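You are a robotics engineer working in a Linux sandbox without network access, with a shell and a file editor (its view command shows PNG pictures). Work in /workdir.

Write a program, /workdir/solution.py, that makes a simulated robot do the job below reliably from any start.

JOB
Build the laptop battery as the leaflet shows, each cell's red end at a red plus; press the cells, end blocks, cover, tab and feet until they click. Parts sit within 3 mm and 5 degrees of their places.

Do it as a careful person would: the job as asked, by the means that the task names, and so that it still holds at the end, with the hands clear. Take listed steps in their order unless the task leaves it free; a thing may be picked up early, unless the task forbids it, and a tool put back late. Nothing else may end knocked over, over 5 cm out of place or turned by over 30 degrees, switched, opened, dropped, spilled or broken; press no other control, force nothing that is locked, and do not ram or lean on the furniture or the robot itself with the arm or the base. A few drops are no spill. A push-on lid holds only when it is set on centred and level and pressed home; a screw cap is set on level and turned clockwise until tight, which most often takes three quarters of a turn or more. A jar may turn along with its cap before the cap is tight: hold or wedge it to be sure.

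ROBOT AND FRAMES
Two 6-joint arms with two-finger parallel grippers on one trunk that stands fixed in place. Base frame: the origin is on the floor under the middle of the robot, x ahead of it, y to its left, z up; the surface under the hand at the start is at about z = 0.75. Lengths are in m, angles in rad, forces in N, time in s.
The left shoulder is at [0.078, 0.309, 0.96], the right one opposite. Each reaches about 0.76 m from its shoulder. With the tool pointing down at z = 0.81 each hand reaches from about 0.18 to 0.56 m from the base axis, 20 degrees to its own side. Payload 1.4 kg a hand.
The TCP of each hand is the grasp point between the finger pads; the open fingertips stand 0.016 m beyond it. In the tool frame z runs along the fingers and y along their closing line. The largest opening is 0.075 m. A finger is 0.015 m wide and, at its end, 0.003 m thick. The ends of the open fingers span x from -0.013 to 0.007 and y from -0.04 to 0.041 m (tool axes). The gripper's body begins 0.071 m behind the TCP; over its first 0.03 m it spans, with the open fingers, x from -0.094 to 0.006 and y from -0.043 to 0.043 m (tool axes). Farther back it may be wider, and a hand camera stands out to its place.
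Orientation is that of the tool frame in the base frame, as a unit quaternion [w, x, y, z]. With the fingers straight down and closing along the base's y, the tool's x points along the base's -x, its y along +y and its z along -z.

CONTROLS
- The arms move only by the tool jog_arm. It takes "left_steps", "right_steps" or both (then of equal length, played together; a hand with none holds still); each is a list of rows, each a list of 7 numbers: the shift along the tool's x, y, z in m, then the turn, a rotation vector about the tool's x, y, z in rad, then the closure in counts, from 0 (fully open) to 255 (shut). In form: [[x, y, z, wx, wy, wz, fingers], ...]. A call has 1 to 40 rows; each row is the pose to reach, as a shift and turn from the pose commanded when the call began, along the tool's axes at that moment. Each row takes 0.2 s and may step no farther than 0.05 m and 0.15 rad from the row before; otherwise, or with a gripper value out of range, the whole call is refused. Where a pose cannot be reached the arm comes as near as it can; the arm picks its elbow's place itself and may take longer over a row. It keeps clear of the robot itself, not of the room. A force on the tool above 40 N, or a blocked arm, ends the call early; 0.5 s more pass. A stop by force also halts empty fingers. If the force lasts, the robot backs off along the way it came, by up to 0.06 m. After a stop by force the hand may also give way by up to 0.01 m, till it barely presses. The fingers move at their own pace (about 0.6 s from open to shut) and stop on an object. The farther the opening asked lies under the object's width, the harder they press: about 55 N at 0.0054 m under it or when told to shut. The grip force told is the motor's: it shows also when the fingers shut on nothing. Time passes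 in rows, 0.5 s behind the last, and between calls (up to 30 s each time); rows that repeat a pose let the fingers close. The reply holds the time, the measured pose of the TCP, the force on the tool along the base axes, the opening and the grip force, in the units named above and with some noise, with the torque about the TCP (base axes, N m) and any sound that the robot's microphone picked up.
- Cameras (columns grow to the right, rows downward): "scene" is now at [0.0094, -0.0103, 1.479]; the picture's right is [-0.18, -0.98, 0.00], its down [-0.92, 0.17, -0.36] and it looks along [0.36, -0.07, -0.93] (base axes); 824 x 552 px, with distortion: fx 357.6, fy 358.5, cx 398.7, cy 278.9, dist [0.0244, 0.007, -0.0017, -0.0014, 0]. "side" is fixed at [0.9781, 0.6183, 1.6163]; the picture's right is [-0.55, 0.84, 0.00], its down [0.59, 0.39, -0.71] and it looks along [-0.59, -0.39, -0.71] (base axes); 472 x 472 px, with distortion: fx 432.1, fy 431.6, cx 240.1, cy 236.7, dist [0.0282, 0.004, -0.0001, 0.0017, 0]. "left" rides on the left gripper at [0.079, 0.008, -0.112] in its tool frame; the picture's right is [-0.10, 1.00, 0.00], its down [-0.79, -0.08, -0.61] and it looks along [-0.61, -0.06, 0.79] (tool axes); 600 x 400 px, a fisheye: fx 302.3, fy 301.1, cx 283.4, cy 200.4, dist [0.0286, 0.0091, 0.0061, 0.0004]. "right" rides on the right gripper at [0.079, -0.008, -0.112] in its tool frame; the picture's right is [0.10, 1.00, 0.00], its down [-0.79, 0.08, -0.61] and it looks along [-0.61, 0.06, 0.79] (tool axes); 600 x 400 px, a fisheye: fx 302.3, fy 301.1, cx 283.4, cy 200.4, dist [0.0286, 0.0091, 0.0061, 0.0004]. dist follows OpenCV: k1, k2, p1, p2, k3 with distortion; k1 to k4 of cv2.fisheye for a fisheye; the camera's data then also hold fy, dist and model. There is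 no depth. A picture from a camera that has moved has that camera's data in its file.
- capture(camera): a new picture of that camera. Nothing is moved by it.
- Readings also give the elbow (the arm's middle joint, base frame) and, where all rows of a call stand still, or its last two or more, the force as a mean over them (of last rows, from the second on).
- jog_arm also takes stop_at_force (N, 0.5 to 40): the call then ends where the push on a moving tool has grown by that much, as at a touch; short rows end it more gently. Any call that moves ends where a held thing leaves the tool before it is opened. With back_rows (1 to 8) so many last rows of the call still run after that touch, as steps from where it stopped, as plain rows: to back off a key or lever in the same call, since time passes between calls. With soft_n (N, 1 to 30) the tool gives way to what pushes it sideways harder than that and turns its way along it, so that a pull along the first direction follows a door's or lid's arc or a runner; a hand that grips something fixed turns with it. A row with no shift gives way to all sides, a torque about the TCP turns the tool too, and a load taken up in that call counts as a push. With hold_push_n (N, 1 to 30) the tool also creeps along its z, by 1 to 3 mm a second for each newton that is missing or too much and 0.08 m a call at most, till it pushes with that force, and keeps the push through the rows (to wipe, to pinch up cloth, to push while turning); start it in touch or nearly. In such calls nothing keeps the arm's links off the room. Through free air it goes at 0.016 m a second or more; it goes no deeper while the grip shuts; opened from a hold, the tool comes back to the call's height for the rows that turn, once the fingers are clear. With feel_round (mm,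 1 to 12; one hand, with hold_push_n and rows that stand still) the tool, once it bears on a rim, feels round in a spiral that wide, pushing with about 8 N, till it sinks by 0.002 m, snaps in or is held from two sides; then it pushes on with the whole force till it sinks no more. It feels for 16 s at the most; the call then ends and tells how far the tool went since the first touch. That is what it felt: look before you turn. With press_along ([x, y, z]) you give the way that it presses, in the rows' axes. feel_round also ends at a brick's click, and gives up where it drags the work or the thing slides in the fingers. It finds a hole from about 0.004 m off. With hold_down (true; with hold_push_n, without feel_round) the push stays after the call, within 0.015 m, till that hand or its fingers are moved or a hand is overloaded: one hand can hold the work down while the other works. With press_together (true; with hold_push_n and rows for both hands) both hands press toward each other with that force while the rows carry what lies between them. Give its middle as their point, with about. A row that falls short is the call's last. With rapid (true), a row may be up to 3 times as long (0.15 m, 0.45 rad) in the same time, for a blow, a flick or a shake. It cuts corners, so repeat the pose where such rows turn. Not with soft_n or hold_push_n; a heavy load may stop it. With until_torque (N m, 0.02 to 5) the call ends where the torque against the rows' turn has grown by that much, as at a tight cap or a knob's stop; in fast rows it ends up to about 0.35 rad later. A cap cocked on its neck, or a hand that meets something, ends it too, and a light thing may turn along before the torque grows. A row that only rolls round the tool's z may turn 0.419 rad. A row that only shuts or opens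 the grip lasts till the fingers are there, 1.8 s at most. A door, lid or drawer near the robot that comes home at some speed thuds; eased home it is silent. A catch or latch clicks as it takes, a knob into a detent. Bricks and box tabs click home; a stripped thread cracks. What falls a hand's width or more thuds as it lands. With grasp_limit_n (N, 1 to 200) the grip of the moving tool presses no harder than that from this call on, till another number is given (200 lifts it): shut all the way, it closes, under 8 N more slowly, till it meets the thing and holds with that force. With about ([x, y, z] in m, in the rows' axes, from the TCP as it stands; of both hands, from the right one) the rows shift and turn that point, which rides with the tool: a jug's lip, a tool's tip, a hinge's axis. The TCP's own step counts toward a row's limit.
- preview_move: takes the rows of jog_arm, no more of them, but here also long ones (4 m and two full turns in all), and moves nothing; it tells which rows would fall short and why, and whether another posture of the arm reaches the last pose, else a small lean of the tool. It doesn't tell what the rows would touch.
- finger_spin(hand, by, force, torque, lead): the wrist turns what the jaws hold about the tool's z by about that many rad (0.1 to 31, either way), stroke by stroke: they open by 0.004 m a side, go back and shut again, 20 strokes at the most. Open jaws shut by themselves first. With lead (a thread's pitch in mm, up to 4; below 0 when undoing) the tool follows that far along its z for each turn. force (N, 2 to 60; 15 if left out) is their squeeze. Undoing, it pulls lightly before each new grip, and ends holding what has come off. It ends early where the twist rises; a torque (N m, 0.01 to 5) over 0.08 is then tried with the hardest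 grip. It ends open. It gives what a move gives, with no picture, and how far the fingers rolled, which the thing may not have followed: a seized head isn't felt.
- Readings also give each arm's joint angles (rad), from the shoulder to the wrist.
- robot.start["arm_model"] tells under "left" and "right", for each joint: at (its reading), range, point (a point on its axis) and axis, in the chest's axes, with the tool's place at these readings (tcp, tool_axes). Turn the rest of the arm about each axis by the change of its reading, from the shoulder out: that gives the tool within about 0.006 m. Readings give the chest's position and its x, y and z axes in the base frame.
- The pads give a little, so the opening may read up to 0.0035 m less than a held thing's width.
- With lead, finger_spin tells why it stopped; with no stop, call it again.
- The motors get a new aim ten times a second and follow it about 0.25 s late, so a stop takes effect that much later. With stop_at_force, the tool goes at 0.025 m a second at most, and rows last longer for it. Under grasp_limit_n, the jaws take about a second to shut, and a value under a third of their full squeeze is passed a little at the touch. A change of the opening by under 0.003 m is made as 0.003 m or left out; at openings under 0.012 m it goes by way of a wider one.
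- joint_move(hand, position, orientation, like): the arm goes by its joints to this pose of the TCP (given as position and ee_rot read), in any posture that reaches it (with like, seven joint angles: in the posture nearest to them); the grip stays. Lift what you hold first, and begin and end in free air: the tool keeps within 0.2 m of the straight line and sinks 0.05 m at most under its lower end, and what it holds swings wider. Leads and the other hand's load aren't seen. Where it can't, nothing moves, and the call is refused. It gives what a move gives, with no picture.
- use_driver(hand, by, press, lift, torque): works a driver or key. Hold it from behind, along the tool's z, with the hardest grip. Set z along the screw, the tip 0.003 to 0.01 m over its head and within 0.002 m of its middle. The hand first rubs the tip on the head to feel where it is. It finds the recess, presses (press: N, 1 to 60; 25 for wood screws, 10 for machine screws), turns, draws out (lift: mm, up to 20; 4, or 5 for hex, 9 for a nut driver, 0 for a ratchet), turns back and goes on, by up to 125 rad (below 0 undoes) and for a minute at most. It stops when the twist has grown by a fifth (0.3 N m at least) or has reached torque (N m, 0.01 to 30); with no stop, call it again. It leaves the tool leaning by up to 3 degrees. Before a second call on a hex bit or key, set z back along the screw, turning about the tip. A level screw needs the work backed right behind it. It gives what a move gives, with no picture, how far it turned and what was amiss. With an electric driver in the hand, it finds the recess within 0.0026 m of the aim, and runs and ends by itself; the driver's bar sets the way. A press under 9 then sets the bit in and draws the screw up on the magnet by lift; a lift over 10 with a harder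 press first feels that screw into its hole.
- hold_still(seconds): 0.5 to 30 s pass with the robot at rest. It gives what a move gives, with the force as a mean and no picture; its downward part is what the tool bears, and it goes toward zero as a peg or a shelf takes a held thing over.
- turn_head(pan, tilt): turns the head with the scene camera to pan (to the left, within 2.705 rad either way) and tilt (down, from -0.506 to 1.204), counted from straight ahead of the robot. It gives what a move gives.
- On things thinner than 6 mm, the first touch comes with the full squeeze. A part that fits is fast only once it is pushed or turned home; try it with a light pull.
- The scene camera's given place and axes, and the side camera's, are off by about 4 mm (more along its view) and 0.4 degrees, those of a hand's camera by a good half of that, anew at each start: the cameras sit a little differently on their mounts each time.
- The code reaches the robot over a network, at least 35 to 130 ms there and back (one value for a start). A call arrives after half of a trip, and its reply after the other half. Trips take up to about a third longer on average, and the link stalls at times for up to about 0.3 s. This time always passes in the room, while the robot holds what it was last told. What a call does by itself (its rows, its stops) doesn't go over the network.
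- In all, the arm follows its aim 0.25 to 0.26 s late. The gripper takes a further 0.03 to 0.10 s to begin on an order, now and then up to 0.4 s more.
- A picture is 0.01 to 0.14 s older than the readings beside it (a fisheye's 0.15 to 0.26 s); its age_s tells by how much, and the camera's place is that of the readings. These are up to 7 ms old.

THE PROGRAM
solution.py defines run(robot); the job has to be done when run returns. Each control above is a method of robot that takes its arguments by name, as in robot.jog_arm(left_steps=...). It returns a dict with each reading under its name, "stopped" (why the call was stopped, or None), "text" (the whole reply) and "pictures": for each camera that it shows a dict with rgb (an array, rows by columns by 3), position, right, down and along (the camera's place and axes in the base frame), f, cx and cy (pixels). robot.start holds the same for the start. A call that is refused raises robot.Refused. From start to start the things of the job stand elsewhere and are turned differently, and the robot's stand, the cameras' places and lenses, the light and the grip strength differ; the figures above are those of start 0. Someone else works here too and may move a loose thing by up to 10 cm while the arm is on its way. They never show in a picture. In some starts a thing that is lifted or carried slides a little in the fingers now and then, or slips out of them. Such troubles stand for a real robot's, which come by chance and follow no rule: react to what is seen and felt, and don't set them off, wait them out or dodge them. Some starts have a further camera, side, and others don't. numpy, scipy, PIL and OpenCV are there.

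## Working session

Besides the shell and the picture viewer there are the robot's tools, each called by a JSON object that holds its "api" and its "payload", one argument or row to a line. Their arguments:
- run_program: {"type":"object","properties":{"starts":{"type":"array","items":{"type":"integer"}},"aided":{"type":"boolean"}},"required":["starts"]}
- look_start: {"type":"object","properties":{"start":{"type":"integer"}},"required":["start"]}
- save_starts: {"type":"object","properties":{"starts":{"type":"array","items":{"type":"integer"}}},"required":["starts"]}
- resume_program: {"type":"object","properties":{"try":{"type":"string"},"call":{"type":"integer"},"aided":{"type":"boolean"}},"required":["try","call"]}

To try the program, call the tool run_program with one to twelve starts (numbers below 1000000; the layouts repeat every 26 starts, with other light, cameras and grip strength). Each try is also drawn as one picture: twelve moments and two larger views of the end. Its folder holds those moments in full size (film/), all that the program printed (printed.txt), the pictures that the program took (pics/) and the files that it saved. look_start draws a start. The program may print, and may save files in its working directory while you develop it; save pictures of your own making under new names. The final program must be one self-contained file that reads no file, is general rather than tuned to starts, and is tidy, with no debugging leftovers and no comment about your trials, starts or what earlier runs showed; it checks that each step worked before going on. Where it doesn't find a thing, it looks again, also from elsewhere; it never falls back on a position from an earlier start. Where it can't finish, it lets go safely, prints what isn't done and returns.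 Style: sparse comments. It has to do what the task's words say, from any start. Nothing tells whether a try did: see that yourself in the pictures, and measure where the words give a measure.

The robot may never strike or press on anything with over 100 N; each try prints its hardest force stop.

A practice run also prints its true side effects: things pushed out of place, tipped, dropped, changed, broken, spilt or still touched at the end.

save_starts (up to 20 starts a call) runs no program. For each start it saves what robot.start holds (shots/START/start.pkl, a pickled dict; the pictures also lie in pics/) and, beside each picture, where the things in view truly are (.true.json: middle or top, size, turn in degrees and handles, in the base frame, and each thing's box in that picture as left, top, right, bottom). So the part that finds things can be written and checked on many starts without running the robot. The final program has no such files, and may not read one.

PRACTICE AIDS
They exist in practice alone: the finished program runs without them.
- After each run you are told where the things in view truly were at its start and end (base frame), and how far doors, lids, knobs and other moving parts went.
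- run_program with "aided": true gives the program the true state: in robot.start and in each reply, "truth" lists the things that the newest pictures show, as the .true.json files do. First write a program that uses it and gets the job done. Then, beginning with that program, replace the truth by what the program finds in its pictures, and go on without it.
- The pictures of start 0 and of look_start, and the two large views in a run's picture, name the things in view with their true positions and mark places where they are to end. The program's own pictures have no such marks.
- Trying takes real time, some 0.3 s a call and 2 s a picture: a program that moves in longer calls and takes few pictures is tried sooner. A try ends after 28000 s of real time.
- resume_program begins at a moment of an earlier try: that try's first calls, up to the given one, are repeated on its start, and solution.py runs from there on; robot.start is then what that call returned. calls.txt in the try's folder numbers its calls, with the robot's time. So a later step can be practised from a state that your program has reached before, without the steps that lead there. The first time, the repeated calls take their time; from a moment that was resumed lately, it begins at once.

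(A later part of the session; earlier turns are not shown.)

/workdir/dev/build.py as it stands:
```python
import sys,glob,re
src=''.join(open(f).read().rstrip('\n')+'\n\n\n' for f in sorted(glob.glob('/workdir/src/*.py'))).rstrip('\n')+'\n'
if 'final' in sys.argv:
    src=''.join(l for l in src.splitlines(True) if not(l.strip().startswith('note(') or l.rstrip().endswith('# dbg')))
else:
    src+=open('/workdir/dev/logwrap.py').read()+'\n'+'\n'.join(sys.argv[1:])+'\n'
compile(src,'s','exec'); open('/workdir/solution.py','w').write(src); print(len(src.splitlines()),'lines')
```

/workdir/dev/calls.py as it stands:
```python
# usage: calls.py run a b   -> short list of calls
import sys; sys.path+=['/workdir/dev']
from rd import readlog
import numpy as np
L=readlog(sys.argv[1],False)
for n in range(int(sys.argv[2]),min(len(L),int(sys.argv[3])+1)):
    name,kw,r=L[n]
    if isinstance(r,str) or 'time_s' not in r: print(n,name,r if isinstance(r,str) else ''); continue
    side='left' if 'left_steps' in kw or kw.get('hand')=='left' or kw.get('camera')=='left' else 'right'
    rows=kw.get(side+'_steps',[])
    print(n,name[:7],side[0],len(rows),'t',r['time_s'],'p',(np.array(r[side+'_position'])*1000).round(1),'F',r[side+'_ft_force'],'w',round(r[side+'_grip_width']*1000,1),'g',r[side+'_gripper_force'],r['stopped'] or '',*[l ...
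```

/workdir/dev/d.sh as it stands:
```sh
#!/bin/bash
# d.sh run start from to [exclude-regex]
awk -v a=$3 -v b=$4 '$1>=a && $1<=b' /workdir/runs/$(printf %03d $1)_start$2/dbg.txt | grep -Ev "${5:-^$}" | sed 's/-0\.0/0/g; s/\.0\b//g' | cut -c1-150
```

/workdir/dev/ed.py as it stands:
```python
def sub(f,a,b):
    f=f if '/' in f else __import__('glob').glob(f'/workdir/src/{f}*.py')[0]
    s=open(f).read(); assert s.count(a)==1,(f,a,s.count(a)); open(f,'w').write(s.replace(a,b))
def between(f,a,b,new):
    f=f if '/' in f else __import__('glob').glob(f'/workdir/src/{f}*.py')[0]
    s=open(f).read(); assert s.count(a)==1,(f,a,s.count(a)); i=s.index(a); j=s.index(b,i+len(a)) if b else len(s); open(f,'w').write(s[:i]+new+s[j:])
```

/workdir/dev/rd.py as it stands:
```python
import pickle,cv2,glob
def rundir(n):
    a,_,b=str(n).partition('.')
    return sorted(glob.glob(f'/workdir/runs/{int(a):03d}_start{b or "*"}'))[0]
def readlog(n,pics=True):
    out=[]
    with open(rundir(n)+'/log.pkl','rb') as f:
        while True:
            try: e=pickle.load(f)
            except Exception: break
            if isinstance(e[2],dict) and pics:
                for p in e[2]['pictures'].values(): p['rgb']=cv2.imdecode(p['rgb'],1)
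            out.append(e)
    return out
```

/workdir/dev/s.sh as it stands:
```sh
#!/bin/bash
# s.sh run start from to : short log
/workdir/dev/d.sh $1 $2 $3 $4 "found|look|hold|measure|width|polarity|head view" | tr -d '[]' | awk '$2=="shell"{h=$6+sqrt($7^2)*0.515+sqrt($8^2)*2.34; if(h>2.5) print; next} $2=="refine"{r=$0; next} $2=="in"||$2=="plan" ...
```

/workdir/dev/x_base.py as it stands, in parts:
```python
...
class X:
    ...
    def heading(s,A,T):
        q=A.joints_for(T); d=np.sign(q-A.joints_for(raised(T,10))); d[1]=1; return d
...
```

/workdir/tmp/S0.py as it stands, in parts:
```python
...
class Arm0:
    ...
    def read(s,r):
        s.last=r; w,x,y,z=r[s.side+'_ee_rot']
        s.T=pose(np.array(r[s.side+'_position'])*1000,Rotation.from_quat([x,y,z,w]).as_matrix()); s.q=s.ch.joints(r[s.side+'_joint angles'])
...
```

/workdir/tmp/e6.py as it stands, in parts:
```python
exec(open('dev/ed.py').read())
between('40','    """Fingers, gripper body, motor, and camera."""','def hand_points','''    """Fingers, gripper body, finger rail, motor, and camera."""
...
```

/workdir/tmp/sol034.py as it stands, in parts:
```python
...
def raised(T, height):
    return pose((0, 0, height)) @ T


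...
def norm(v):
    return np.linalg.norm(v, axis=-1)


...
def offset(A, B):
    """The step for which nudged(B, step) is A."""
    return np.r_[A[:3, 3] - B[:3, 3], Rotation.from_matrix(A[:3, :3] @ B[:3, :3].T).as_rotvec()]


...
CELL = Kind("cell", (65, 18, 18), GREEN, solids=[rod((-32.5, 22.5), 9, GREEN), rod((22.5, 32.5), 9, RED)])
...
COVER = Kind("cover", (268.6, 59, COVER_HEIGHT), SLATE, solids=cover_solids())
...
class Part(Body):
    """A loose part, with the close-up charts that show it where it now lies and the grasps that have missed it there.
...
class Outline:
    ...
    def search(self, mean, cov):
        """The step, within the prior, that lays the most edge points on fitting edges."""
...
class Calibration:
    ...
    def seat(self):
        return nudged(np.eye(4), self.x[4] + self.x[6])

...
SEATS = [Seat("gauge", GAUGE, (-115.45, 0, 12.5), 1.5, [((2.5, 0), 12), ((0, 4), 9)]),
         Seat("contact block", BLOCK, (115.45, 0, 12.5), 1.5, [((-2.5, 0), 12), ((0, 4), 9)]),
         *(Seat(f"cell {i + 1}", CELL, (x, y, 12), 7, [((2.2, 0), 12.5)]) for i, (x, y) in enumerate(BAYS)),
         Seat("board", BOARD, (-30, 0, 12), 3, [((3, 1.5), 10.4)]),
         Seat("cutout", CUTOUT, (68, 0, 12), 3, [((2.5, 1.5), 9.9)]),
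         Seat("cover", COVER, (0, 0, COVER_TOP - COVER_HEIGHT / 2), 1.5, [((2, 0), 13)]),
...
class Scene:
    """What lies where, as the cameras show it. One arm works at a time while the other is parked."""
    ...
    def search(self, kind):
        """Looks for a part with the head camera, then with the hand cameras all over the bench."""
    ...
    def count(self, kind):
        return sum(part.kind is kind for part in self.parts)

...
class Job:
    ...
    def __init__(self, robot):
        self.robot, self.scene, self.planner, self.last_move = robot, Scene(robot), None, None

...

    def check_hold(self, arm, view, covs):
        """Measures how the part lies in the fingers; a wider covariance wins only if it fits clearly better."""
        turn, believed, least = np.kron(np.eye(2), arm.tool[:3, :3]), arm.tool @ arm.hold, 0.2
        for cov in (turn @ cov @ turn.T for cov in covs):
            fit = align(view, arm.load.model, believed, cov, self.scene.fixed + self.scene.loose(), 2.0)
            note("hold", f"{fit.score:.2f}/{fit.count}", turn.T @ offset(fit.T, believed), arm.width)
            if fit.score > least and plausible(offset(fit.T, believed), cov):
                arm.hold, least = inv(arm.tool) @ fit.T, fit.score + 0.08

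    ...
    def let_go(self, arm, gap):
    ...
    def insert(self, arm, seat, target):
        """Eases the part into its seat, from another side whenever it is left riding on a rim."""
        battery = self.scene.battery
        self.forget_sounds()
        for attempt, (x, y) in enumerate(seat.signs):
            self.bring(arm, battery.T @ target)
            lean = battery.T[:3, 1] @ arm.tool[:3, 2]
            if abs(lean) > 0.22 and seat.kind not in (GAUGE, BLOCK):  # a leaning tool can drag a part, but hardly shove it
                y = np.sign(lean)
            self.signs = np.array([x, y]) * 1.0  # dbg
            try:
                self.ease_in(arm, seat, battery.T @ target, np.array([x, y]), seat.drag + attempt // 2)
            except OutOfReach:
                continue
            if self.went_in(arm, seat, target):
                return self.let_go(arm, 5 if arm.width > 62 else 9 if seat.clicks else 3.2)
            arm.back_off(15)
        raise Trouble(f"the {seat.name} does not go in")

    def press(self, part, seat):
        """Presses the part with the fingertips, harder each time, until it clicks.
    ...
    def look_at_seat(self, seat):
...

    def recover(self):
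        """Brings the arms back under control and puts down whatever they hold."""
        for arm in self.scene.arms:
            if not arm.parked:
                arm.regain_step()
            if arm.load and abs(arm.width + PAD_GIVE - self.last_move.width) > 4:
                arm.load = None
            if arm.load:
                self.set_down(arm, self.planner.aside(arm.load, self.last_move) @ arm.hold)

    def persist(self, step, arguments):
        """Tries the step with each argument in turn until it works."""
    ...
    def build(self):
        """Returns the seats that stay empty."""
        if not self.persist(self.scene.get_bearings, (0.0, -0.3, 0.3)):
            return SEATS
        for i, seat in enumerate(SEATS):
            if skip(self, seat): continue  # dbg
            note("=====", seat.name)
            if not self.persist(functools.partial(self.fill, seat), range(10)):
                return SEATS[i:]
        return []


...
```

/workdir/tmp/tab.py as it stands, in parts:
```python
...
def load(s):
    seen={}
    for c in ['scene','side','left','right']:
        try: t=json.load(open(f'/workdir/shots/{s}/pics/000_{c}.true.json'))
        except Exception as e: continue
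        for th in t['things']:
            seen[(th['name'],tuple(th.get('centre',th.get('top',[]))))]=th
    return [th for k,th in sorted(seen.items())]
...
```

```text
truly, parts that move: top key slides from 0 (shut) to 2 (open) mm: -0 at the start, -0 to -0 on the way, -0 at the end; power button slides from 0 (shut) to 1 (open) mm: -0 at the start, -0 to -0 on the way, -0 at the end; scr key slides from 0 (shut) to 2 (open) mm: -0 at the start, -0 to -0 on the way, -0 at the end; f five key slides from 0 (shut) to 2 (open) mm: -0 at the start, -0 to -0 on the way, -0 at the end; louder button slides from 0 (shut) to 1 (open) mm: -0 at the start, -0 to -0 on the way, -0 at the end; quieter button slides from 0 (shut) to 1 (open) mm: -0 at the start, -0 to -0 on the way, -0 at the end; fan wheel turns from 0 (shut) to 360 (open) degrees: -0 at the start, -0 to -0 on the way, -0 at the end; f one key slides from 0 (shut) to 2 (open) mm: -0 at the start, -0 to -0 on the way, -0 at the end
Trouble: the gauge does not go in
Trouble: the cell 6 does not go in
The battery is built.
calls 543 sim s 1024 MB 196 real s 1278 cpu s 131

start 92: the program ran to its end; ended at 865 s after 446 calls; force stops 0; side effects: none; picture: runs/034_start92/film.png
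truly, at the start (base frame, m): red protection board middle [0.297, -0.252, 0.759], turned 84.0 degrees; yellow thermal cutout middle [0.298, -0.091, 0.759], turned -59.0 degrees; green round cell middle [0.323, 0.259, 0.769], turned 60.0 degrees; green round cell middle [0.365, 0.184, 0.769], turned 89.0 degrees; green round cell middle [0.396, 0.279, 0.771], turned 44.0 degrees; green round cell middle [0.423, 0.182, 0.769], turned -91.0 degrees; green round cell middle [0.483, 0.277, 0.769], turned -91.0 degrees; green round cell middle [0.481, 0.181, 0.769], turned -91.0 degrees; blue contact block middle [0.377, -0.342, 0.76], turned -70.0 degrees; white charge gauge middle [0.536, -0.135, 0.76], turned -2.0 degrees; black battery cover middle [0.36, 0.002, 0.768], turned -91.0 degrees; orange release tab middle [0.298, -0.377, 0.755], turned -72.0 degrees; grey battery foot middle [0.445, -0.201, 0.765], turned 154.0 degrees; grey battery foot middle [0.396, -0.178, 0.765], turned -134.0 degrees; battery mat board middle [0.418, 0.001, 0.758], turned -91.0 degrees; grey battery shell middle [0.458, 0.0, 0.768], turned -91.0 degrees
truly, at the end (base frame, m): red protection board middle [0.459, 0.03, 0.772], turned 89.0 degrees; yellow thermal cutout middle [0.456, -0.068, 0.772], turned -91.0 degrees; green round cell middle [0.442, 0.069, 0.772], turned -91.0 degrees; green round cell middle [0.439, -0.069, 0.772], turned -91.0 degrees; green round cell middle [0.441, 0.0, 0.772], turned -92.0 degrees; green round cell middle [0.475, 0.0, 0.772], turned -91.0 degrees; green round cell middle [0.474, -0.069, 0.772], turned -92.0 degrees; green round cell middle [0.477, 0.069, 0.772], turned -91.0 degrees; blue contact block middle [0.456, -0.116, 0.774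], turned 88.0 degrees; white charge gauge middle [0.461, 0.115, 0.773], turned 88.0 degrees; black battery cover middle [0.458, 0.0, 0.779], turned -92.0 degrees; orange release tab middle [0.471, 0.0, 0.79], turned 89.0 degrees; grey battery foot middle [0.46, 0.082, 0.79], turned -90.0 degrees; grey battery foot middle [0.456, -0.082, 0.79], turned -91.0 degrees; battery leaflet middle [0.472, 0.585, 0.883], turned -71.0 degrees; top key middle [0.586, 0.355, 0.774], slid to -0.0 (shut 0.0, open 0.002)
truly, parts that move: top key slides from 0 (shut) to 2 (open) mm: -0 at the start, -0 to -0 on the way, -0 at the end; prt key slides from 0 (shut) to 2 (open) mm: -0 at the start, -0 to -0 on the way, -0 at the end; f five key slides from 0 (shut) to 2 (open) mm: -0 at the start, -0 to -0 on the way, -0 at the end; f four key slides from 0 (shut) to 2 (open) mm: -0 at the start, -0 to -0 on the way, -0 at the end; louder button slides from 0 (shut) to 1 (open) mm: -0 at the start, -0 to -0 on the way, -0 at the end; quieter button slides from 0 (shut) to 1 (open) mm: -0 at the start, -0 to -0 on the way, -0 at the end; fan wheel turns from 0 (shut) to 360 (open) degrees: -0 at the start, -0 to -0 on the way, -0 at the end; front left heat sink screw turns from 0 (shut) to 2320 (open) degrees: 0 at the start, 0 to 0 on the way, 0 at the end
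The battery is built.
calls 446 sim s 865 MB 199 real s 1043 cpu s 117

start 93: the program ran to its end; ended at 1011 s after 533 calls; force stops 0; side effects: none; picture: runs/034_start93/film.png
truly, at the start (base frame, m): red protection board middle [0.584, -0.135, 0.769], turned 100.0 degrees; yellow thermal cutout middle [0.615, 0.061, 0.754], turned -73.0 degrees; green round cell middle [0.368, 0.359, 0.769], turned -77.0 degrees; green round cell middle [0.39, 0.266, 0.769], turned 103.0 degrees; green round cell middle [0.424, 0.373, 0.769], turned 103.0 degrees; green round cell middle [0.446, 0.279, 0.769], turned -77.0 degrees; green round cell middle [0.481, 0.386, 0.769], turned -77.0 degrees; green round cell middle [0.503, 0.292, 0.769], turned -77.0 degrees; blue contact block middle [0.495, -0.189, 0.767], turned -71.0 degrees; white charge gauge middle [0.554, -0.251, 0.757], turned 169.0 degrees; black battery cover middle [0.431, 0.089, 0.768], turned -77.0 degrees; orange release tab middle [0.447, -0.151, 0.765], turned -78.0 degrees; grey battery foot middle [0.457, -0.225, 0.765], turned 103.0 degrees; grey battery foot middle [0.385, -0.026, 0.755], turned -83.0 degrees; battery mat board middle [0.488, 0.102, 0.758], turned -77.0 degrees; grey battery shell middle [0.527, 0.111, 0.768], turned -77.0 degrees
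truly, at the end (base frame, m): red protection board middle [0.521, 0.141, 0.772], turned 103.0 degrees; yellow thermal cutout middle [0.543, 0.046, 0.772], turned -77.0 degrees; green round cell middle [0.56, 0.048, 0.772], turned -77.0 degrees; green round cell middle [0.526, 0.04, 0.772], turned -77.0 degrees; green round cell middle [0.51, 0.108, 0.772], turned -77.0 degrees; green round cell middle [0.529, 0.183, 0.772], turned -77.0 degrees; green round cell middle [0.495, 0.175, 0.772], turned -77.0 degrees; green round cell middle [0.544, 0.115, 0.772], turned -77.0 degrees; blue contact block middle [0.554, -0.001, 0.773], turned -77.0 degrees; white charge gauge middle [0.501, 0.224, 0.773], turned 102.0 degrees; black battery cover middle [0.527, 0.111, 0.779], turned -77.0 degrees; orange release tab middle [0.54, 0.114, 0.79], turned -78.0 degrees; grey battery foot middle [0.546, 0.032, 0.79], turned 103.0 degrees; grey battery foot middle [0.509, 0.191, 0.79], turned 103.0 degrees; battery leaflet middle [0.393, 0.681, 0.883], turned -57.0 degrees; top key middle [0.562, 0.487, 0.774], slid to -0.0 (shut 0.0, open 0.002)
truly, parts that move: top key slides from 0 (shut) to 2 (open) mm: -0 at the start, -0 to -0 on the way, -0 at the end; power button slides from 0 (shut) to 1 (open) mm: -0 at the start, -0 to -0 on the way, -0 at the end; f five key slides from 0 (shut) to 2 (open) mm: -0 at the start, -0 to -0 on the way, -0 at the end; louder button slides from 0 (shut) to 1 (open) mm: -0 at the start, -0 to -0 on the way, -0 at the end; quieter button slides from 0 (shut) to 1 (open) mm: -0 at the start, -0 to -0 on the way, -0 at the end; fan wheel turns from 0 (shut) to 360 (open) degrees: -0 at the start, -0 to -0 on the way, -0 at the end; f two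 key slides from 0 (shut) to 2 (open) mm: -0 at the start, -0 to -0 on the way, -0 at the end; f one key slides from 0 (shut) to 2 (open) mm: -0 at the start, -0 to -0 on the way, -0 at the end
Trouble: the grasp of the cutout failed
Trouble: the left foot does not go in
The battery is built.
calls 533 sim s 1011 MB 196 real s 1207 cpu s 118
```

```bash
cd /workdir && dev/s.sh 34 77 150 345 | sed -n '/===== cell 5/,$p' | head -60
```

```text
182 ===== cell 5 
184 refine cell 0.71/169 -277.8 -40 8.8 0 0 179.9 TRUE -278.3 -38.8 9 y-180 t2
184 plan left 0.49 True -276.1 -40 21.8 -180 12 -0.1 > -2.5 -17.9 32 -180 12 180 
188 landed 0.4 0.7 1.3 -0.1 0.2 -0.1 
197 read 0.4 -0.2 -0.1 -0.2 -0.2 0.2 
198 eased in 1 1 0.5 -0.3 -0.3 -0.2 -0.4 0.1  -0.4 -18 18.7 -0.3 -0.4 0.1 TRUE -0.7 -17.6 19 y0 t1
203 refine cell 0.46/163 -0.9 -17 18.4 0 0.1 0.1 TRUE -0.7 -17.6 19 y0 t1
203 in seat -0.2 0.9 6.4 0.1 0.1 0.1 
205 touch -2.3 -2.6 -3.1 -0.6 0.3 -0.3 -0.7 -19.8 43.8 180 8 -90 
206 press 14 -0.2 0.2 -5.5 -0.2 0.2 -0.2 snap' 
207 ===== cell 6 
209 refine cell 0.72/169 -181.9 -98.1 8.8 0 -0.5 -179.8 TRUE -183.1 -97.3 9 y-180 t2
209 plan right 0.91 True -181.7 -101.2 27.6 -179.5 -14 90 > 68.3 -16.8 38 180 -8 -90 
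215 landed 1.5 -1.9 -3.4 -0.1 -0.3 0 
217 landed -1.6 -0.4 -0.2 0.2 0.2 -0.1 
226 read 0.7 0 -4.3 -0.7 0 -0.2 
227 eased in 1 1 0 0.2 -4.3 -0.8 0.1 -0.2  68.2 -17.8 14.7 -0.8 0.1 -0.2 TRUE 69 -18.2 15 y0 t3
232 refine cell 0.41/169 68.4 -16.2 13.7 0 0.3 -0.1 TRUE 68.8 -17.2 15 y0 t3
232 in seat -0.3 0.9 1.7 0 0.3 -0.3 
234 touch -0.2 -0.4 1.4 0 0.4 0.2 68.7 -17.3 39.2 -180 4 -90 
235 press 14 -0.6 0.3 -2.4 -0.1 0 0.1 pop', 'heard: snap' 
236 ===== board 
238 refine board 0.53/591 99.3 84 -1 1.4 -0.1 2.6 TRUE 100.5 83.6 -1 y-178 t0
238 plan right 1.22 True 81.9 81.4 18 -172.5 3.8 3.2 > -47.8 -0.1 34.2 180 4 0.2 
242 landed -0.5 -0.2 1.4 0.1 0 0 
244 landed -1.9 -1.2 0 -0.2 0.4 0.5 
266 refine board 0.61/617 -35.5 55.9 8.9 1.6 -0.3 5.4 TRUE -34.7 55.9 9 y-175 t0
266 plan right 0.37 True -33.8 55.5 28.6 -178.4 11.7 5.8 > -28.7 -0.3 34.7 180 12 0 
269 landed 1.8 -2.9 -3.2 -1 -0.5 0 
271 landed -1.3 2.8 4.3 1 0.2 -0.1 
273 landed 2.3 1.2 -0.7 0 0.1 -0.2 
276 TROUBLE the grasp of the board failed 
292 refine board 0.49/338 -38.3 73 -0.7 131.9 0.2 -179.9 TRUE -37.5 73.7 -1 y-180 t132
292 plan right 49.46 False -15.3 75.9 15.9 172.2 27.6 -3.6 > 180 -33.1 21.5 -180 28 -90 
296 landed -1.3 -0.6 0.4 -0.1 -0.1 0.2 
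299 TROUBLE the grasp of the board failed 
312 TROUBLE there is no way to grasp the board 
325 TROUBLE there is no way to grasp the board 
340 TROUBLE there is no way to grasp the board 
```

```bash
cd /workdir && python3 dev/calls.py 34.77 225 236; cat > tmp/snd.py <<'EOF'
import sys,glob,collections,os; sys.path+=['/workdir/dev']
from rd import readlog
C=collections.Counter()
for d in sorted(glob.glob('/workdir/runs/0[23]*')):
    run=f"{int(d.split('/')[-1][:3])}.{d.split('start')[1]}"
    if not os.path.exists(d+'/log.pkl') or int(run.split('.')[0])<int(sys.argv[1]): continue
    for n,(name,kw,r) in enumerate(readlog(run,False)):
        if isinstance(r,dict):
            for l in r.get('text','').splitlines():
                if l.startswith('heard'):
                    C[l]+=1
                    if l!='heard: snap': print(run,n,l,end=' | ')
print(C)
EOF
python3 tmp/snd.py 22
```

```text
225 jog_arm r 5 t 425.8 p [ 386.1 -130.1  812. ] F [-6.8, -4.2, 0.9] w 64.0 g 32.2 
226 jog_arm r 20 t 430.4 p [ 384.9 -130.7  791.6] F [5.9, 2.0, 2.6] w 64.0 g 32.9 
227 capture 
228 jog_arm r 1 t 431.7 p [ 385.2 -130.1  791.9] F [3.5, 0.4, 1.3] w 64.0 g 31.9 
229 jog_arm r 2 t 432.8 p [ 386.7 -130.2  798.5] F [0.1, -0.4, 3.3] w 69.4 g 0.0  heard: pop
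230 jog_arm r 4 t 434.2 p [ 388.7 -131.4  825.7] F [-0.8, 0.5, -2.9] w 69.8 g 0.0 
231 jog_arm r 7 t 436.1 p [ 386.1 -129.7  820.9] F [6.4, 2.4, -2.4] w 74.9 g 0.2 
232 capture 
233 jog_arm r 4 t 438.4 p [ 384.5 -126.8  813.1] F [1.1, -1.3, 2.9] w 33.1 g 0.0 
234 jog_arm r 7 t 440.3 p [ 386.4 -129.2  799.4] F [-0.5, 1.4, 5.9] w 26.1 g 0.2 
235 jog_arm r 9 t 442.8 p [ 386.1 -128.7  797.1] F [-5.4, -1.7, 2.3] w 26.1 g 0.0  heard: snap
236 jog_arm r 4 t 444.1 p [ 385.8 -129.2  823.9] F [0.0, 1.2, -3.3] w 26.1 g 0.0 
29.25 168 heard: pop | 29.25 213 heard: pop | 29.25 431 heard: thud, thud | 29.35 176 heard: pop | 34.77 229 heard: pop | 34.92 299 heard: pop | Counter({'heard: snap': 617, 'heard: pop': 5, 'heard: thud, thud': 1})
```

```bash
cd /workdir && for e in "29 25 168" "29 25 213" "29 35 176" "34 92 299"; do set -- $e; echo "--- $e"; dev/s.sh $1 $2 $(($3-25)) $(($3+12)) | grep -E "=====|plan|eased|press|in seat" ; python3 dev/calls.py $1.$2 $(($3-1)) $(($3+1)); done; grep -h -A12 "===== cell" runs/0{29,34}*/dbg.txt | grep -c "width 6"; grep -h "width 6" runs/0{29,34}*/dbg.txt | wc -l
```

```text
--- 29 25 168
150 plan right 0.94 True -181.6 -101.2 27.6 -179.4 -14 90 > 68.5 18 37.9 180 -8 -89.9 
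166 eased in 1 1 -0.4 0.1 -3.9 -1.1 0 0.1  68.1 17 15.1 -1.1 0 0.2 TRUE 67.8 16.3 16 y0 t3
171 in seat -0.4 0.4 2.7 0 0 0.2 
174 press 14 -0.1 -1.3 -4.1 -0.5 -0.1 0.1 pop', 'heard: snap' 
175 ===== cell 4 
180 plan left 0.16 True -189.9 -11.2 27.5 179.5 4 -89.3 > -69.4 -18.6 37.6 180 4 -89.9 
167 jog_arm r 1 t 314.4 p [ 416.8 -136.7  791.5] F [0.8, -0.1, 0.5] w 64.3 g 32.9 
168 jog_arm r 2 t 315.6 p [ 418.4 -136.8  801.5] F [-0.3, -0.1, 2.7] w 70.0 g 0.2  heard: pop
169 jog_arm r 4 t 316.9 p [ 419.7 -137.8  829.2] F [-0.2, -0.5, -3.2] w 70.3 g 0.0 
--- 29 25 213
193 eased in 1 1 -0.5 1 -0.5 0 0.2 0.3  -70 -17 18.5 0 0.1 0.4 TRUE -69.3 -16.9 19 y0 t7
198 in seat -0.4 1 6.2 0 0.5 0.6 
201 press 14 -0.2 0.4 -5.6 -0.1 0 0 snap' 
202 ===== cell 5 
204 plan left 0.24 True -278.7 16.9 27.8 179.6 8.1 -90 > -0.7 -21 37.7 -180 14 -90 
217 eased in 1 1 -0.4 0.4 -0.3 -0.3 -0.3 0.3 pop' -1.1 -17.5 18.7 5.7 -0.3 0.3 TRUE 0.3 -17.4 19 y0 t9
222 in seat -0.3 1.4 5.9 0 -0.5 0 
225 press 14 0 -0.7 -5.9 -0.4 0 0 pop', 'heard: snap' 
212 jog_arm l 15 t 387.8 p [388.4 -78.3 828.2] F [-7.6, 9.9, -0.5] w 64.0 g 32.6 
213 jog_arm l 4 t 389.1 p [390.8 -77.1 824.1] F [-1.0, 0.1, 2.8] w 64.0 g 33.0  heard: pop
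214 capture 
--- 29 35 176
159 plan right 1.11 True -182.3 -103.4 27.6 178.8 34 -90.4 > 68.3 13.6 38.3 180 28 -90 
174 eased in 1 1 -0.2 0.5 -2.9 -0.3 -1.2 0  68.3 18.3 16.1 -0.3 -1.2 0 TRUE 68 17 17 y-1 t13
179 in seat -0.4 1.2 4.4 0 -0.8 0.2 
182 press 14 0.3 0.5 -1.3 -0.1 -0.1 -0.1 pop' 
183 press 20 -0.1 0.5 -4.6 -0.2 -0.2 0 pop', 'heard: snap' 
184 ===== cell 4 
175 jog_arm r 1 t 332.3 p [ 560.4 -149.7  796.7] F [-0.7, -0.1, 1.8] w 63.8 g 35.8 
176 jog_arm r 2 t 333.5 p [ 560.3 -150.2  800.9] F [-1.6, 0.0, 2.4] w 68.9 g 0.1  heard: pop
177 jog_arm r 4 t 334.8 p [ 561.8 -149.8  829.4] F [-1.1, 0.7, -3.0] w 70.0 g 0.1 
--- 34 92 299
275 in seat -0.2 0.9 6.1 -0.1 0.7 0.3 
278 press 14 -0.1 0.3 -5.6 -0.2 0.2 0 snap' 
279 ===== cell 6 
281 plan right 1.76 True -181.8 -103.8 27.3 -179.5 -28 89.8 > 68.2 -19.6 38.4 180 -4 -90 
297 eased in 1 1 -0.1 0 -3.5 -0.4 0 0.6  68.2 -17.8 15.5 11.6 0 0.6 TRUE 68.6 -17.8 16 y1 t25
302 in seat -0.3 0.3 3.1 0 -0.7 0 
305 press 14 0.3 -1.1 -3.6 -0.5 0.1 0.2 pop', 'heard: snap' 
306 ===== board 
308 plan right 0.51 True 258.2 -155.6 18.9 -178.7 19.9 -4 > -27.5 -0.5 34.9 180 20 0 
298 jog_arm r 1 t 590.6 p [437.  -61.4 794.2] F [-1.5, -0.3, 1.3] w 64.0 g 38.8 
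299 jog_arm r 2 t 591.6 p [437.1 -61.7 795.6] F [0.8, 0.4, 2.8] w 67.9 g 0.2  heard: pop
300 jog_arm r 4 t 593.1 p [439.2 -63.6 821.8] F [4.5, 3.5, -2.4] w 69.8 g 0.1 
86
103
```

```bash
cd /workdir && cat > tmp/t3.py <<'EOF'
import glob,re,collections,sys; sys.path+=['/workdir/dev']
from rd import readlog
D=collections.defaultdict(list)
for f in sorted(glob.glob('runs/029*/dbg.txt')+glob.glob('runs/034*/dbg.txt')):
    for l in open(f):
        if '=====' in l: seat=l.split('===== ')[1].strip()
        if ' plan ' in l: arm=l.split()[2][0]
        if ' width ' in l: w=float(l.split()[2])
        m=re.search(r'eased in \[.*?\] \[(.*?)\]',l)
        if m and seat.startswith('cell'): D[seat,arm,'end' if w>50 else 'side'].append(float(m[1].split()[2]))
for k in sorted(D): print(*k,*D[k])
for run in ('29.25','29.35','34.92'):
    print(run,[(n,l[7:]) for n,(a,b,r) in enumerate(readlog(run,False)) if isinstance(r,dict) for l in r.get('text','').splitlines() if l.startswith('heard')])
    last=None
    for n,(a,b,r) in enumerate(readlog(run,False)):
        if isinstance(r,dict) and r.get('pictures') and r.get('truth'):
            hi=[(t['name'][:7],t['centre']) for t in r['truth'] if 'centre' in t and ('cell' in t['name'] and .7725<t['centre'][2]<.777 or ('contact bl' in t['name'] or 'gauge' in t['name']) and .7735<t['centre'][2]<.777)]
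            if hi and hi!=last: print('  ',n,hi)
            last=hi or last
EOF
python3 tmp/t3.py | cut -c1-260 | awk 'NR<75'
```

```text
cell 1 l end -0.7 0.0 -0.4 -0.0 -1.1 -1.2 -0.6 -1.0 -0.5 -0.6 -1.1 -0.5 -0.3 -0.3 -0.8 -0.6 -0.3 -0.3 -0.0 -0.6 -0.9 -0.3
cell 1 r end -3.4 -6.2
cell 2 l end -0.7 -0.2 -0.9 -1.0 -0.6 -1.0 -0.3 -1.2 -0.3 -0.4 -1.8 -0.7 -0.2 -0.6 -0.3 -0.6 -0.5 -0.2 -0.6 -0.4 -0.2 -0.1 -0.1
cell 2 r end -2.9
cell 3 l end -0.4 -0.7 0.2 -0.2 -0.2 -0.1 -0.8 -0.0 -0.9 0.1 -0.4 -0.1 -0.0 -0.6 0.0 -0.2 -0.4 -0.2 -0.2
cell 3 l side 0.2
cell 3 r end -3.9 -2.9 -3.7
cell 3 r side -1.6
cell 4 l end -0.5 -0.9 -0.4 -0.5 -0.2 -0.1 -0.5 -0.2 -1.6 -0.6 -0.2 -0.4 -0.7 -0.6
cell 4 l side -0.9 0.1 -0.3 -0.7 -0.3 1.8 -0.3 -0.2 -0.3
cell 4 r end -2.2 -3.3
cell 5 l end -0.3 -0.9 0.1 -0.5
cell 5 l side -0.0 -0.9 1.5 0.2 -0.1 -0.8 -0.7 -0.7 0.1 -0.6 -0.3 -0.9 -0.7 -0.2 -0.4 -0.8 1.8 0.2 0.2 -1.7 -0.7 -1.2 -3.5
cell 5 r side -2.3
cell 6 l end -0.7 -0.4 -0.1 -0.1 -0.5 -0.2
cell 6 l side -0.6 -0.8 -0.8 -0.1 -0.8 -1.0 -0.3 -0.6 1.2 0.9 0.8 1.4 -0.3
cell 6 r end -2.5 -4.3 -3.5
cell 6 r side -2.6 -1.2 2.6 -0.0 -3.3 -1.4 -0.6 -1.6
29.25 [(52, 'snap'), (77, 'snap'), (104, 'snap'), (127, 'snap'), (168, 'pop'), (174, 'snap'), (201, 'snap'), (213, 'pop'), (225, 'snap'), (254, 'snap'), (431, 'thud, thud')]
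   44 [('white c', [0.442, 0.045, 0.774])]
   49 [('white c', [0.441, 0.045, 0.774])]
   69 [('blue co', [0.391, -0.181, 0.774])]
   166 [('green r', [0.418, -0.138, 0.776])]
   171 [('green r', [0.418, -0.138, 0.776]), ('blue co', [0.391, -0.18, 0.774])]
   180 [('blue co', [0.391, -0.18, 0.774])]
   242 [('blue co', [0.391, -0.181, 0.774])]
   377 [('blue co', [0.39, -0.181, 0.774])]
   435 [('blue co', [0.374, -0.175, 0.774])]
29.35 [(46, 'snap'), (79, 'snap'), (106, 'snap'), (136, 'snap'), (176, 'pop'), (183, 'snap'), (210, 'snap'), (236, 'snap'), (301, 'snap'), (388, 'snap'), (697, 'snap'), (794, 'snap'), (820, 'snap')]
   38 [('white c', [0.546, 0.032, 0.774])]
   71 [('blue co', [0.546, -0.2, 0.774])]
   179 [('green r', [0.563, -0.083, 0.774]), ('blue co', [0.545, -0.199, 0.774])]
   189 [('green r', [0.563, -0.083, 0.774]), ('blue co', [0.546, -0.199, 0.774])]
   202 [('green r', [0.563, -0.083, 0.774]), ('blue co', [0.544, -0.199, 0.774])]
   293 [('green r', [0.563, -0.083, 0.774]), ('blue co', [0.545, -0.199, 0.774])]
   298 [('green r', [0.563, -0.084, 0.774]), ('green r', [0.528, -0.084, 0.773]), ('blue co', [0.545, -0.199, 0.774])]
   304 [('green r', [0.563, -0.084, 0.774]), ('green r', [0.529, -0.084, 0.773]), ('blue co', [0.545, -0.199, 0.774])]
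   320 [('green r', [0.563, -0.084, 0.774]), ('green r', [0.528, -0.083, 0.773]), ('blue co', [0.545, -0.199, 0.774])]
   360 [('green r', [0.563, -0.083, 0.774]), ('green r', [0.528, -0.083, 0.773]), ('blue co', [0.545, -0.199, 0.774])]
   380 [('green r', [0.563, -0.083, 0.773]), ('green r', [0.529, -0.083, 0.773]), ('blue co', [0.545, -0.199, 0.774])]
   412 [('green r', [0.564, -0.083, 0.773]), ('green r', [0.529, -0.083, 0.773]), ('blue co', [0.545, -0.199, 0.774])]
   418 [('green r', [0.529, -0.083, 0.773]), ('blue co', [0.546, -0.199, 0.774])]
   421 [('green r', [0.564, -0.083, 0.773]), ('green r', [0.529, -0.083, 0.773]), ('blue co', [0.546, -0.199, 0.774])]
   424 [('green r', [0.564, -0.083, 0.773]), ('green r', [0.529, -0.083, 0.773]), ('blue co', [0.546, -0.198, 0.774])]
   456 [('blue co', [0.546, -0.198, 0.774])]
   459 [('green r', [0.564, -0.083, 0.773]), ('green r', [0.529, -0.083, 0.773]), ('blue co', [0.546, -0.198, 0.774])]
   462 [('green r', [0.564, -0.083, 0.773]), ('green r', [0.529, -0.083, 0.773]), ('blue co', [0.546, -0.199, 0.774])]
   465 [('green r', [0.564, -0.083, 0.773]), ('green r', [0.53, -0.083, 0.773]), ('blue co', [0.546, -0.199, 0.774])]
   483 [('blue co', [0.546, -0.199, 0.774])]
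   576 [('blue co', [0.546, -0.198, 0.774])]
   785 [('blue co', [0.545, -0.198, 0.774])]
   812 [('blue co', [0.546, -0.198, 0.774])]
34.92 [(100, 'snap'), (147, 'snap'), (174, 'snap'), (199, 'snap'), (227, 'snap'), (254, 'snap'), (278, 'snap'), (299, 'pop'), (305, 'snap'), (371, 'snap'), (395, 'snap'), (419, 'snap'), (443, 'snap')]
   89 [('white c', [0.462, 0.115, 0.774])]
   139 [('blue co', [0.457, -0.116, 0.774])]
   144 [('blue co', [0.456, -0.116, 0.774])]
   297 [('green r', [0.439, -0.068, 0.776])]
   302 [('green r', [0.439, -0.068, 0.776]), ('green r', [0.441, 0.001, 0.774]), ('blue co', [0.455, -0.115, 0.774])]
   308 [('green r', [0.441, 0.001, 0.774]), ('blue co', [0.455, -0.115, 0.774])]
   374 [('green r', [0.441, 0.001, 0.773]), ('blue co', [0.455, -0.115, 0.774])]
   411 [('blue co', [0.456, -0.116, 0.774])]
   416 [('green r', [0.441, 0.0, 0.773]), ('blue co', [0.456, -0.116, 0.774])]
   435 [('blue co', [0.456, -0.115, 0.774])]
   440 [('green r', [0.441, 0.001, 0.773]), ('blue co', [0.456, -0.115, 0.774])]
```

```bash
cd /workdir && cat > tmp/t4.py <<'EOF'
import sys; sys.path+=['/workdir/dev']
from rd import readlog
L=readlog(sys.argv[1],False)
for n in range(int(sys.argv[2]),int(sys.argv[3])):
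    r=L[n][2]
    if isinstance(r,dict) and r.get('pictures') and r.get('truth'):
        print(n,*[f"{t['name'][0]}{[round(c*1000) for c in t['centre']]}" for t in sorted([t for t in r['truth'] if 'centre' in t],key=lambda t:-t['centre'][1]) if any(k in t['name'] for k in ('cell','contact bl','gauge','shell')) and t['centre'][1]<.06])
EOF
python3 tmp/t4.py 29.25 160 262; python3 dev/calls.py 29.25 209 216
```

```text
163 w[440, 46, 773] g[447, -4, 772] g[416, -67, 768] g[433, -71, 772] g[420, -139, 801] b[391, -180, 773]
166 w[440, 46, 773] g[447, -4, 772] g[416, -67, 768] g[433, -71, 772] g[418, -138, 776] b[392, -180, 773]
171 w[440, 46, 773] g[447, -3, 772] g[416, -67, 768] g[433, -71, 778] g[418, -138, 776] b[391, -180, 774]
180 w[440, 46, 773] g[447, -3, 772] g[433, -71, 778] g[418, -138, 772] b[391, -180, 774]
182 w[440, 46, 773] g[447, -3, 772] g[433, -71, 778] g[418, -138, 772] b[391, -180, 774]
185 w[440, 46, 773] g[447, -3, 772] g[433, -71, 778] g[418, -138, 772] b[391, -180, 774]
190 w[440, 46, 773] g[413, 5, 801] g[447, -3, 772] g[416, -67, 768] g[433, -71, 778] g[418, -138, 772] b[391, -180, 774]
193 w[440, 46, 773] g[414, 4, 779] g[447, -3, 772] g[416, -67, 768] g[433, -71, 778] g[418, -138, 772] b[391, -180, 774]
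198 w[440, 46, 773] g[414, 4, 779] g[447, -3, 772] g[416, -67, 768] g[433, -71, 778] g[418, -138, 772] b[391, -180, 774]
204 w[440, 46, 773] g[413, 4, 772] g[447, -3, 772] g[433, -71, 778] g[418, -138, 772] b[391, -180, 774]
206 w[440, 46, 773] g[413, 4, 772] g[447, -3, 772] g[433, -71, 778] g[418, -138, 772] b[391, -180, 774]
209 w[440, 46, 773] g[413, 4, 772] g[447, -3, 772] g[433, -71, 778] g[418, -138, 772] b[391, -180, 774]
214 w[440, 46, 773] g[413, 4, 772] g[447, -3, 772] g[396, -64, 799] g[416, -67, 768] g[433, -71, 778] g[418, -138, 772] b[391, -180, 774]
217 w[440, 46, 773] g[413, 4, 772] g[447, -4, 772] g[399, -64, 779] g[416, -67, 768] g[433, -71, 778] g[418, -138, 772] b[391, -180, 774]
222 w[440, 46, 773] g[413, 4, 772] g[447, -4, 772] g[399, -64, 779] g[416, -67, 768] g[433, -71, 778] g[418, -138, 772] b[391, -180, 774]
228 w[440, 46, 773] g[414, 4, 772] g[447, -4, 772] g[399, -64, 772] g[433, -71, 778] g[418, -138, 772] b[391, -180, 774]
231 w[440, 46, 773] g[414, 4, 772] g[447, -4, 772] g[399, -64, 772] g[433, -71, 778] g[418, -138, 772] b[391, -180, 774]
234 w[440, 46, 773] g[414, 4, 772] g[447, -4, 772] g[399, -64, 772] g[433, -71, 778] g[418, -138, 772] b[391, -180, 774]
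239 w[440, 46, 773] g[414, 4, 772] g[447, -4, 772] g[399, -64, 772] g[416, -67, 768] g[433, -71, 778] g[385, -129, 798] g[418, -138, 772] b[391, -180, 774]
242 w[440, 45, 773] g[413, 3, 772] g[447, -4, 772] g[399, -64, 772] g[416, -68, 768] g[433, -72, 778] g[384, -132, 779] g[418, -139, 772] b[391, -181, 774]
251 w[440, 45, 773] g[413, 3, 772] g[447, -4, 772] g[399, -64, 772] g[416, -68, 768] g[433, -72, 778] g[384, -132, 779] g[418, -139, 772] b[391, -181, 774]
257 w[440, 45, 773] g[413, 3, 772] g[447, -4, 772] g[399, -64, 772] g[433, -72, 778] g[384, -132, 772] g[418, -139, 772] b[391, -181, 774]
259 w[440, 45, 773] g[413, 3, 772] g[447, -4, 772] g[399, -64, 772] g[433, -72, 778] g[384, -132, 772] g[418, -139, 772] b[391, -181, 774]
209 capture 
210 jog_arm l 4 t 383.4 p [494.3 195.7 815.4] F [0.2, 0.5, -4.3] w 64.0 g 33.2 
211 jog_arm l 1 t 384.1 p [494.5 195.  825.1] F [0.8, 1.5, -4.2] w 64.0 g 32.1 
212 jog_arm l 15 t 387.8 p [388.4 -78.3 828.2] F [-7.6, 9.9, -0.5] w 64.0 g 32.6 
213 jog_arm l 4 t 389.1 p [390.8 -77.1 824.1] F [-1.0, 0.1, 2.8] w 64.0 g 33.0  heard: pop
214 capture 
215 jog_arm l 6 t 391.6 p [392.4 -75.9 818.7] F [7.1, -9.0, -2.1] w 64.0 g 32.6 
216 jog_arm l 20 t 396.2 p [390.7 -79.1 804.1] F [-2.7, 4.8, 3.0] w 64.0 g 32.3 
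```

```bash
cd /workdir && for f in runs/0{2[0-9],34}_*/dbg.txt; do awk -v f=$f '/=====/{s=$3" "$4} /left the tool|slipped out/{split(f,a,/[\/_]|start/); printf "%s.%s(L%d) %s %s | ", a[2],a[4],a[4]%26,$1,s}' $f; done; echo; for r in 20 21 22 23 24 25 26 27 28 29 34; do echo -n "$r: "; ls runs | grep "^0$r" | sed 's/.*start//' | awk '{printf "%d ", $1%26}'; echo; done; python3 dev/calls.py 34.77 243 252;  python3 dev/calls.py 34.77 267 276; dev/d.sh 34 77 266 276
```

```text
020.1(L1) 262 cell 4 | 026.11(L11) 263 cell 3 | 026.19(L19) 196 cell 1 | 026.23(L23) 134 cell 2 | 028.16(L16) 165 cell 2 | 028.45(L19) 264 cell 3 | 028.45(L19) 286 cell 3 | 028.45(L19) 336 cell 3 | 028.45(L19) 394 cell 3 | 028.45(L19) 425 cell 3 | 028.9(L9) 668 cell 5 | 029.25(L25) 138 cell 3 | 029.25(L25) 267 board  | 029.35(L9) 268 cell 6 | 029.39(L13) 320 cover  | 034.68(L16) 106 cell 2 | 034.77(L25) 253 board  | 034.81(L3) 241 cell 6 | 034.81(L3) 336 cover  | 
20: 1 10 17 7 
21: 7 
22: 22 6 9 
23: 1 10 17 7 
24: 0 1 12 20 3 8 
25: 0 14 2 3 4 8 
26: 11 18 19 2 23 4 
27: 19 
28: 13 15 16 21 22 4 11 18 19 5 6 9 
29: 25 6 7 9 10 13 16 17 24 4 11 19 
34: 16 24 25 0 1 2 3 5 8 12 14 15 
243 jog_arm r 3 t 457.8 p [ 477.2 -160.8  792.1] F [-0.2, -0.9, -4.7] w 18.7 g 0.0 
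244 jog_arm r 6 t 459.6 p [ 477.  -158.9  775.9] F [-1.0, 0.6, 3.6] w 18.7 g 0.0 
245 jog_arm r 2 t 460.9 p [ 476.5 -159.1  774.4] F [-0.2, 0.1, 2.6] w 8.2 g 39.8 
246 capture 
247 jog_arm r 4 t 462.9 p [ 473.1 -158.   800.3] F [-1.2, -1.1, -3.6] w 8.2 g 39.7 
248 jog_arm r 2 t 463.8 p [ 474.5 -155.5  822.5] F [0.4, -0.7, -3.0] w 8.2 g 0.6 
249 jog_arm r 9 t 466.4 p [442.4 -18.9 824.9] F [-4.8, -8.4, 0.4] w 8.2 g 30.1 
250 jog_arm r 7 t 468.3 p [444.3 -19.3 818.7] F [0.0, -4.5, 3.5] w 7.8 g 29.7 
251 capture 
252 jog_arm r 8 t 471.0 p [440.8 -15.6 816.4] F [10.4, 5.0, 0.1] w 7.8 g 28.8 
267 jog_arm r 13 t 507.6 p [474.  -48.6 805.7] F [0.5, 0.2, 2.1] w 18.7 g 0.1 
268 capture 
269 jog_arm r 7 t 510.0 p [471.6 -41.6 785.3] F [-3.2, -2.6, 2.5] w 18.7 g 0.1 
270 jog_arm r 3 t 511.2 p [471.4 -37.3 802.2] F [3.4, 1.7, -2.6] w 18.7 g 0.1 
271 jog_arm r 6 t 512.9 p [479.5 -42.4 792.9] F [-0.3, -0.4, 3.6] w 18.7 g 0.2 
272 jog_arm r 4 t 514.3 p [480.4 -43.1 807.8] F [2.3, 2.3, -2.8] w 18.7 g 0.0 
273 jog_arm r 7 t 516.2 p [477.  -45.1 787.9] F [-1.0, 0.8, 1.9] w 18.7 g 0.0 
274 jog_arm r 2 t 517.6 p [476.  -45.6 785.3] F [-4.4, -2.7, 2.2] w 0.0 g 11.4 
275 jog_arm r 2 t 519.1 p [476.2 -45.3 785.8] F [0.4, 0.4, -0.3] w 19.1 g 0.0 
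276 jog_arm r 4 t 520.5 p [478.  -45.6 812.5] F [3.0, 1.6, -3.0] w 19.1 g 0.1 
266 look r 0.75/372 0.49/355 [-0.5 -0.7 -0.1 0 0 -0.1] 
266 measure board 0.81 True [-35.4 55.6 9 0 0 5.7] TRUE [-34.7 55.9 9] y-175 t0
266 refine board 0.61/617 True [-35.5 55.9 8.9 1.6 -0.3 5.4] TRUE [-34.7 55.9 9] y-175 t0
266 plan right 0.37 True take [-33.8 55.5 28.6 -178.4 11.7 5.8] leave [-28.7 -0.3 34.7 180 12 0] 
268 look r 0.64/119 0.64/560 [0.6 0.9 0 0.1 0 0] 
268 refine board 0.76/329 True [-35.5 55.9 8.9 1.5 -0.3 5.6] TRUE [-34.7 55.9 9] y-175 t0
269 landed [1.8 -2.9 -3.2 -1 -0.5 0] 
271 landed [-1.3 2.8 4.3 1 0.2 -0.1] 
273 landed [2.3 1.2 -0.7 0 0.1 -0.2] 
274 width 0.00 9.00 
276 TROUBLE the grasp of the board failed 
```

```bash
cd /workdir && cat > dev/replay.py <<'EOF'
# replay a logged run offline through the solution that made it: ns=prepare(run); patch ns; play(ns,run,upto)
import sys,os; sys.path+=['/workdir/dev']
from rd import readlog,rundir
class Done(BaseException): pass
class Fake:
    class Refused(Exception): pass
    def __init__(s,L,upto): s.L=L; s.n=0; s.start=L[0][2]; s.upto=min(upto,len(L)-1)
    def __getattr__(s,name):
        def call(**kw):
            s.n+=1
            if s.n>s.upto: raise Done
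            assert s.L[s.n][0]==name,('differs',s.n)
            r=s.L[s.n][2]
            if isinstance(r,str): raise s.Refused(r)
            return r
        return call
def prepare(run):
    ns={}; exec(compile(open(rundir(run)+'/solution.py').read(),'sol','exec'),ns); ns['note']=lambda *a,**k:None; return ns
def play(ns,run,upto=10**6):
    ns['FAKE']=F=Fake(readlog(run),upto)
    try: ns['_run'](F)
    except Done: pass
EOF
cat > tmp/t5.py <<'EOF'
import sys,pickle; sys.path+=['/workdir/dev']
from replay import *; import numpy as np
for run in sys.argv[1:]:
    ns=prepare(run); A=ns['Arm']; old=A.follow; out=[]
    def follow(self,legs,rest=2):
        q0=self.q; h0=self.heading.copy(); tr=self.trim.copy(); old(self,legs,rest)
        out.append(dict(n=ns['FAKE'].n,side=self.side,q0=q0,h0=h0,legs=[l[0] for l in legs],pace=legs[-1][1],rest=rest,q=self.q,cmd=self.command,h=self.heading.copy(),trim=tr,who=sys._getframe(2).f_code.co_name,load=ns['weight_torques'](self.chain,self.q)))
    A.follow=follow; play(ns,run); pickle.dump(out,open(f'/workdir/tmp/fol_{run}.pkl','wb'))
EOF
(python3 tmp/t5.py 34.77 34.90 34.78 >/dev/null & python3 tmp/t5.py 34.68 34.93 34.81 34.80 > /dev/null; wait); grep -h landed runs/034*/dbg.txt | tr -d '[]' | awk '{n++; x+=$3^2+$4^2; z+=$5^2; if($3^2+$4^2>9)b++; if($5^2>9)c++} END{print n,sqrt(x/n),sqrt(z/n),b,c}'; grep -c landed runs/034*/dbg.txt | sed 's/.*start//' | paste -s; python3 - <<'EOF'
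import pickle,numpy as np
np.set_printoptions(suppress=True,precision=0,linewidth=200)
for e in pickle.load(open('/workdir/tmp/fol_34.77.pkl','rb')):
    if e['side']=='right' and 200<e['n']<300 and e['rest']>1 and e['pace']<10: print(e['n'],e['who'][:4],'move',(e['legs'][-1]-e['q0'])*1e3,'err',(e['q']-e['legs'][-1])*1e3,'trim',e['trim'][e['h'].astype(int),range(6)]*1e3)
EOF
```

```text
Still running in the background as job /tmp/bash_jobs.1000/5078f7971514 (pid 10384).
```

```bash
cd /workdir && cat > tmp/e7.py <<'EOF'
exec(open('dev/ed.py').read())
between('90','        self.robot, self.scene, self.planner, self.last_move =','    def check_hold','''        self.robot, self.scene, self.planner, self.last_move, self.pops = robot, Scene(robot), None, None, 0

    def heard(self, sound):
        return sum(line.count(sound) for arm in self.scene.arms for line in arm.heard)

    @property
    def clicked(self):
        return self.heard("snap") + self.heard("click") > 0

    def forget_sounds(self):
        self.pops += self.heard("pop")
        for arm in self.scene.arms:
            arm.heard.clear()

''')
sub('90','''            self.signs = np.array([x, y]) * 1.0  # dbg
''','''            if seat.kind is CELL:
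                x *= -arm.chain.sign
            self.signs = np.array([x, y]) * 1.0  # dbg
''')
sub('90','''                return self.let_go(arm, 5 if arm.width > 62 else 9 if seat.clicks else 3.2)
''','''                sunk = offset(arm.tool @ arm.hold, battery.T @ target)[2] < -1.8  # fingers between two cells would prise one out
                return self.let_go(arm, (2.6 if sunk else 5) if arm.width > 62 else 9 if seat.clicks else 3.2)
''')
sub('90','''    def recover(self):
''','''    def secure(self, filled):
        """A pop means that a part has come loose: presses those that lie open again, the nearest first, until one clicks."""
        under_cover = [seat.kind for seat in filled + [Seat]].count(COVER)
        for seat in sorted(filled, key=lambda seat: norm((seat.T - filled[-1].T)[:2, 3] * (1, 3)) or 100):
            if self.pops and seat.clicks:
                self.look_at_seat(seat)
                self.press(Part(seat.kind, self.scene.battery.T @ raised(seat.T, seat.proud / 2)), seat)
                self.pops -= self.clicked
                self.forget_sounds()
        self.pops = 0

    def recover(self):
'''.replace('''        under_cover = [seat.kind for seat in filled + [Seat]].count(COVER)
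        for seat in sorted(filled,''','''        first = next((i for i, seat in enumerate(filled) if seat.kind is COVER), 0)
        for seat in sorted(filled[first:],'''))
sub('90','''                return SEATS[i:]
''','''                return SEATS[i:]
            self.persist(self.secure, [SEATS[:i + 1]] * 3)
''')
EOF
python3 tmp/e7.py; python3 dev/build.py
```

```text
2075 lines
```

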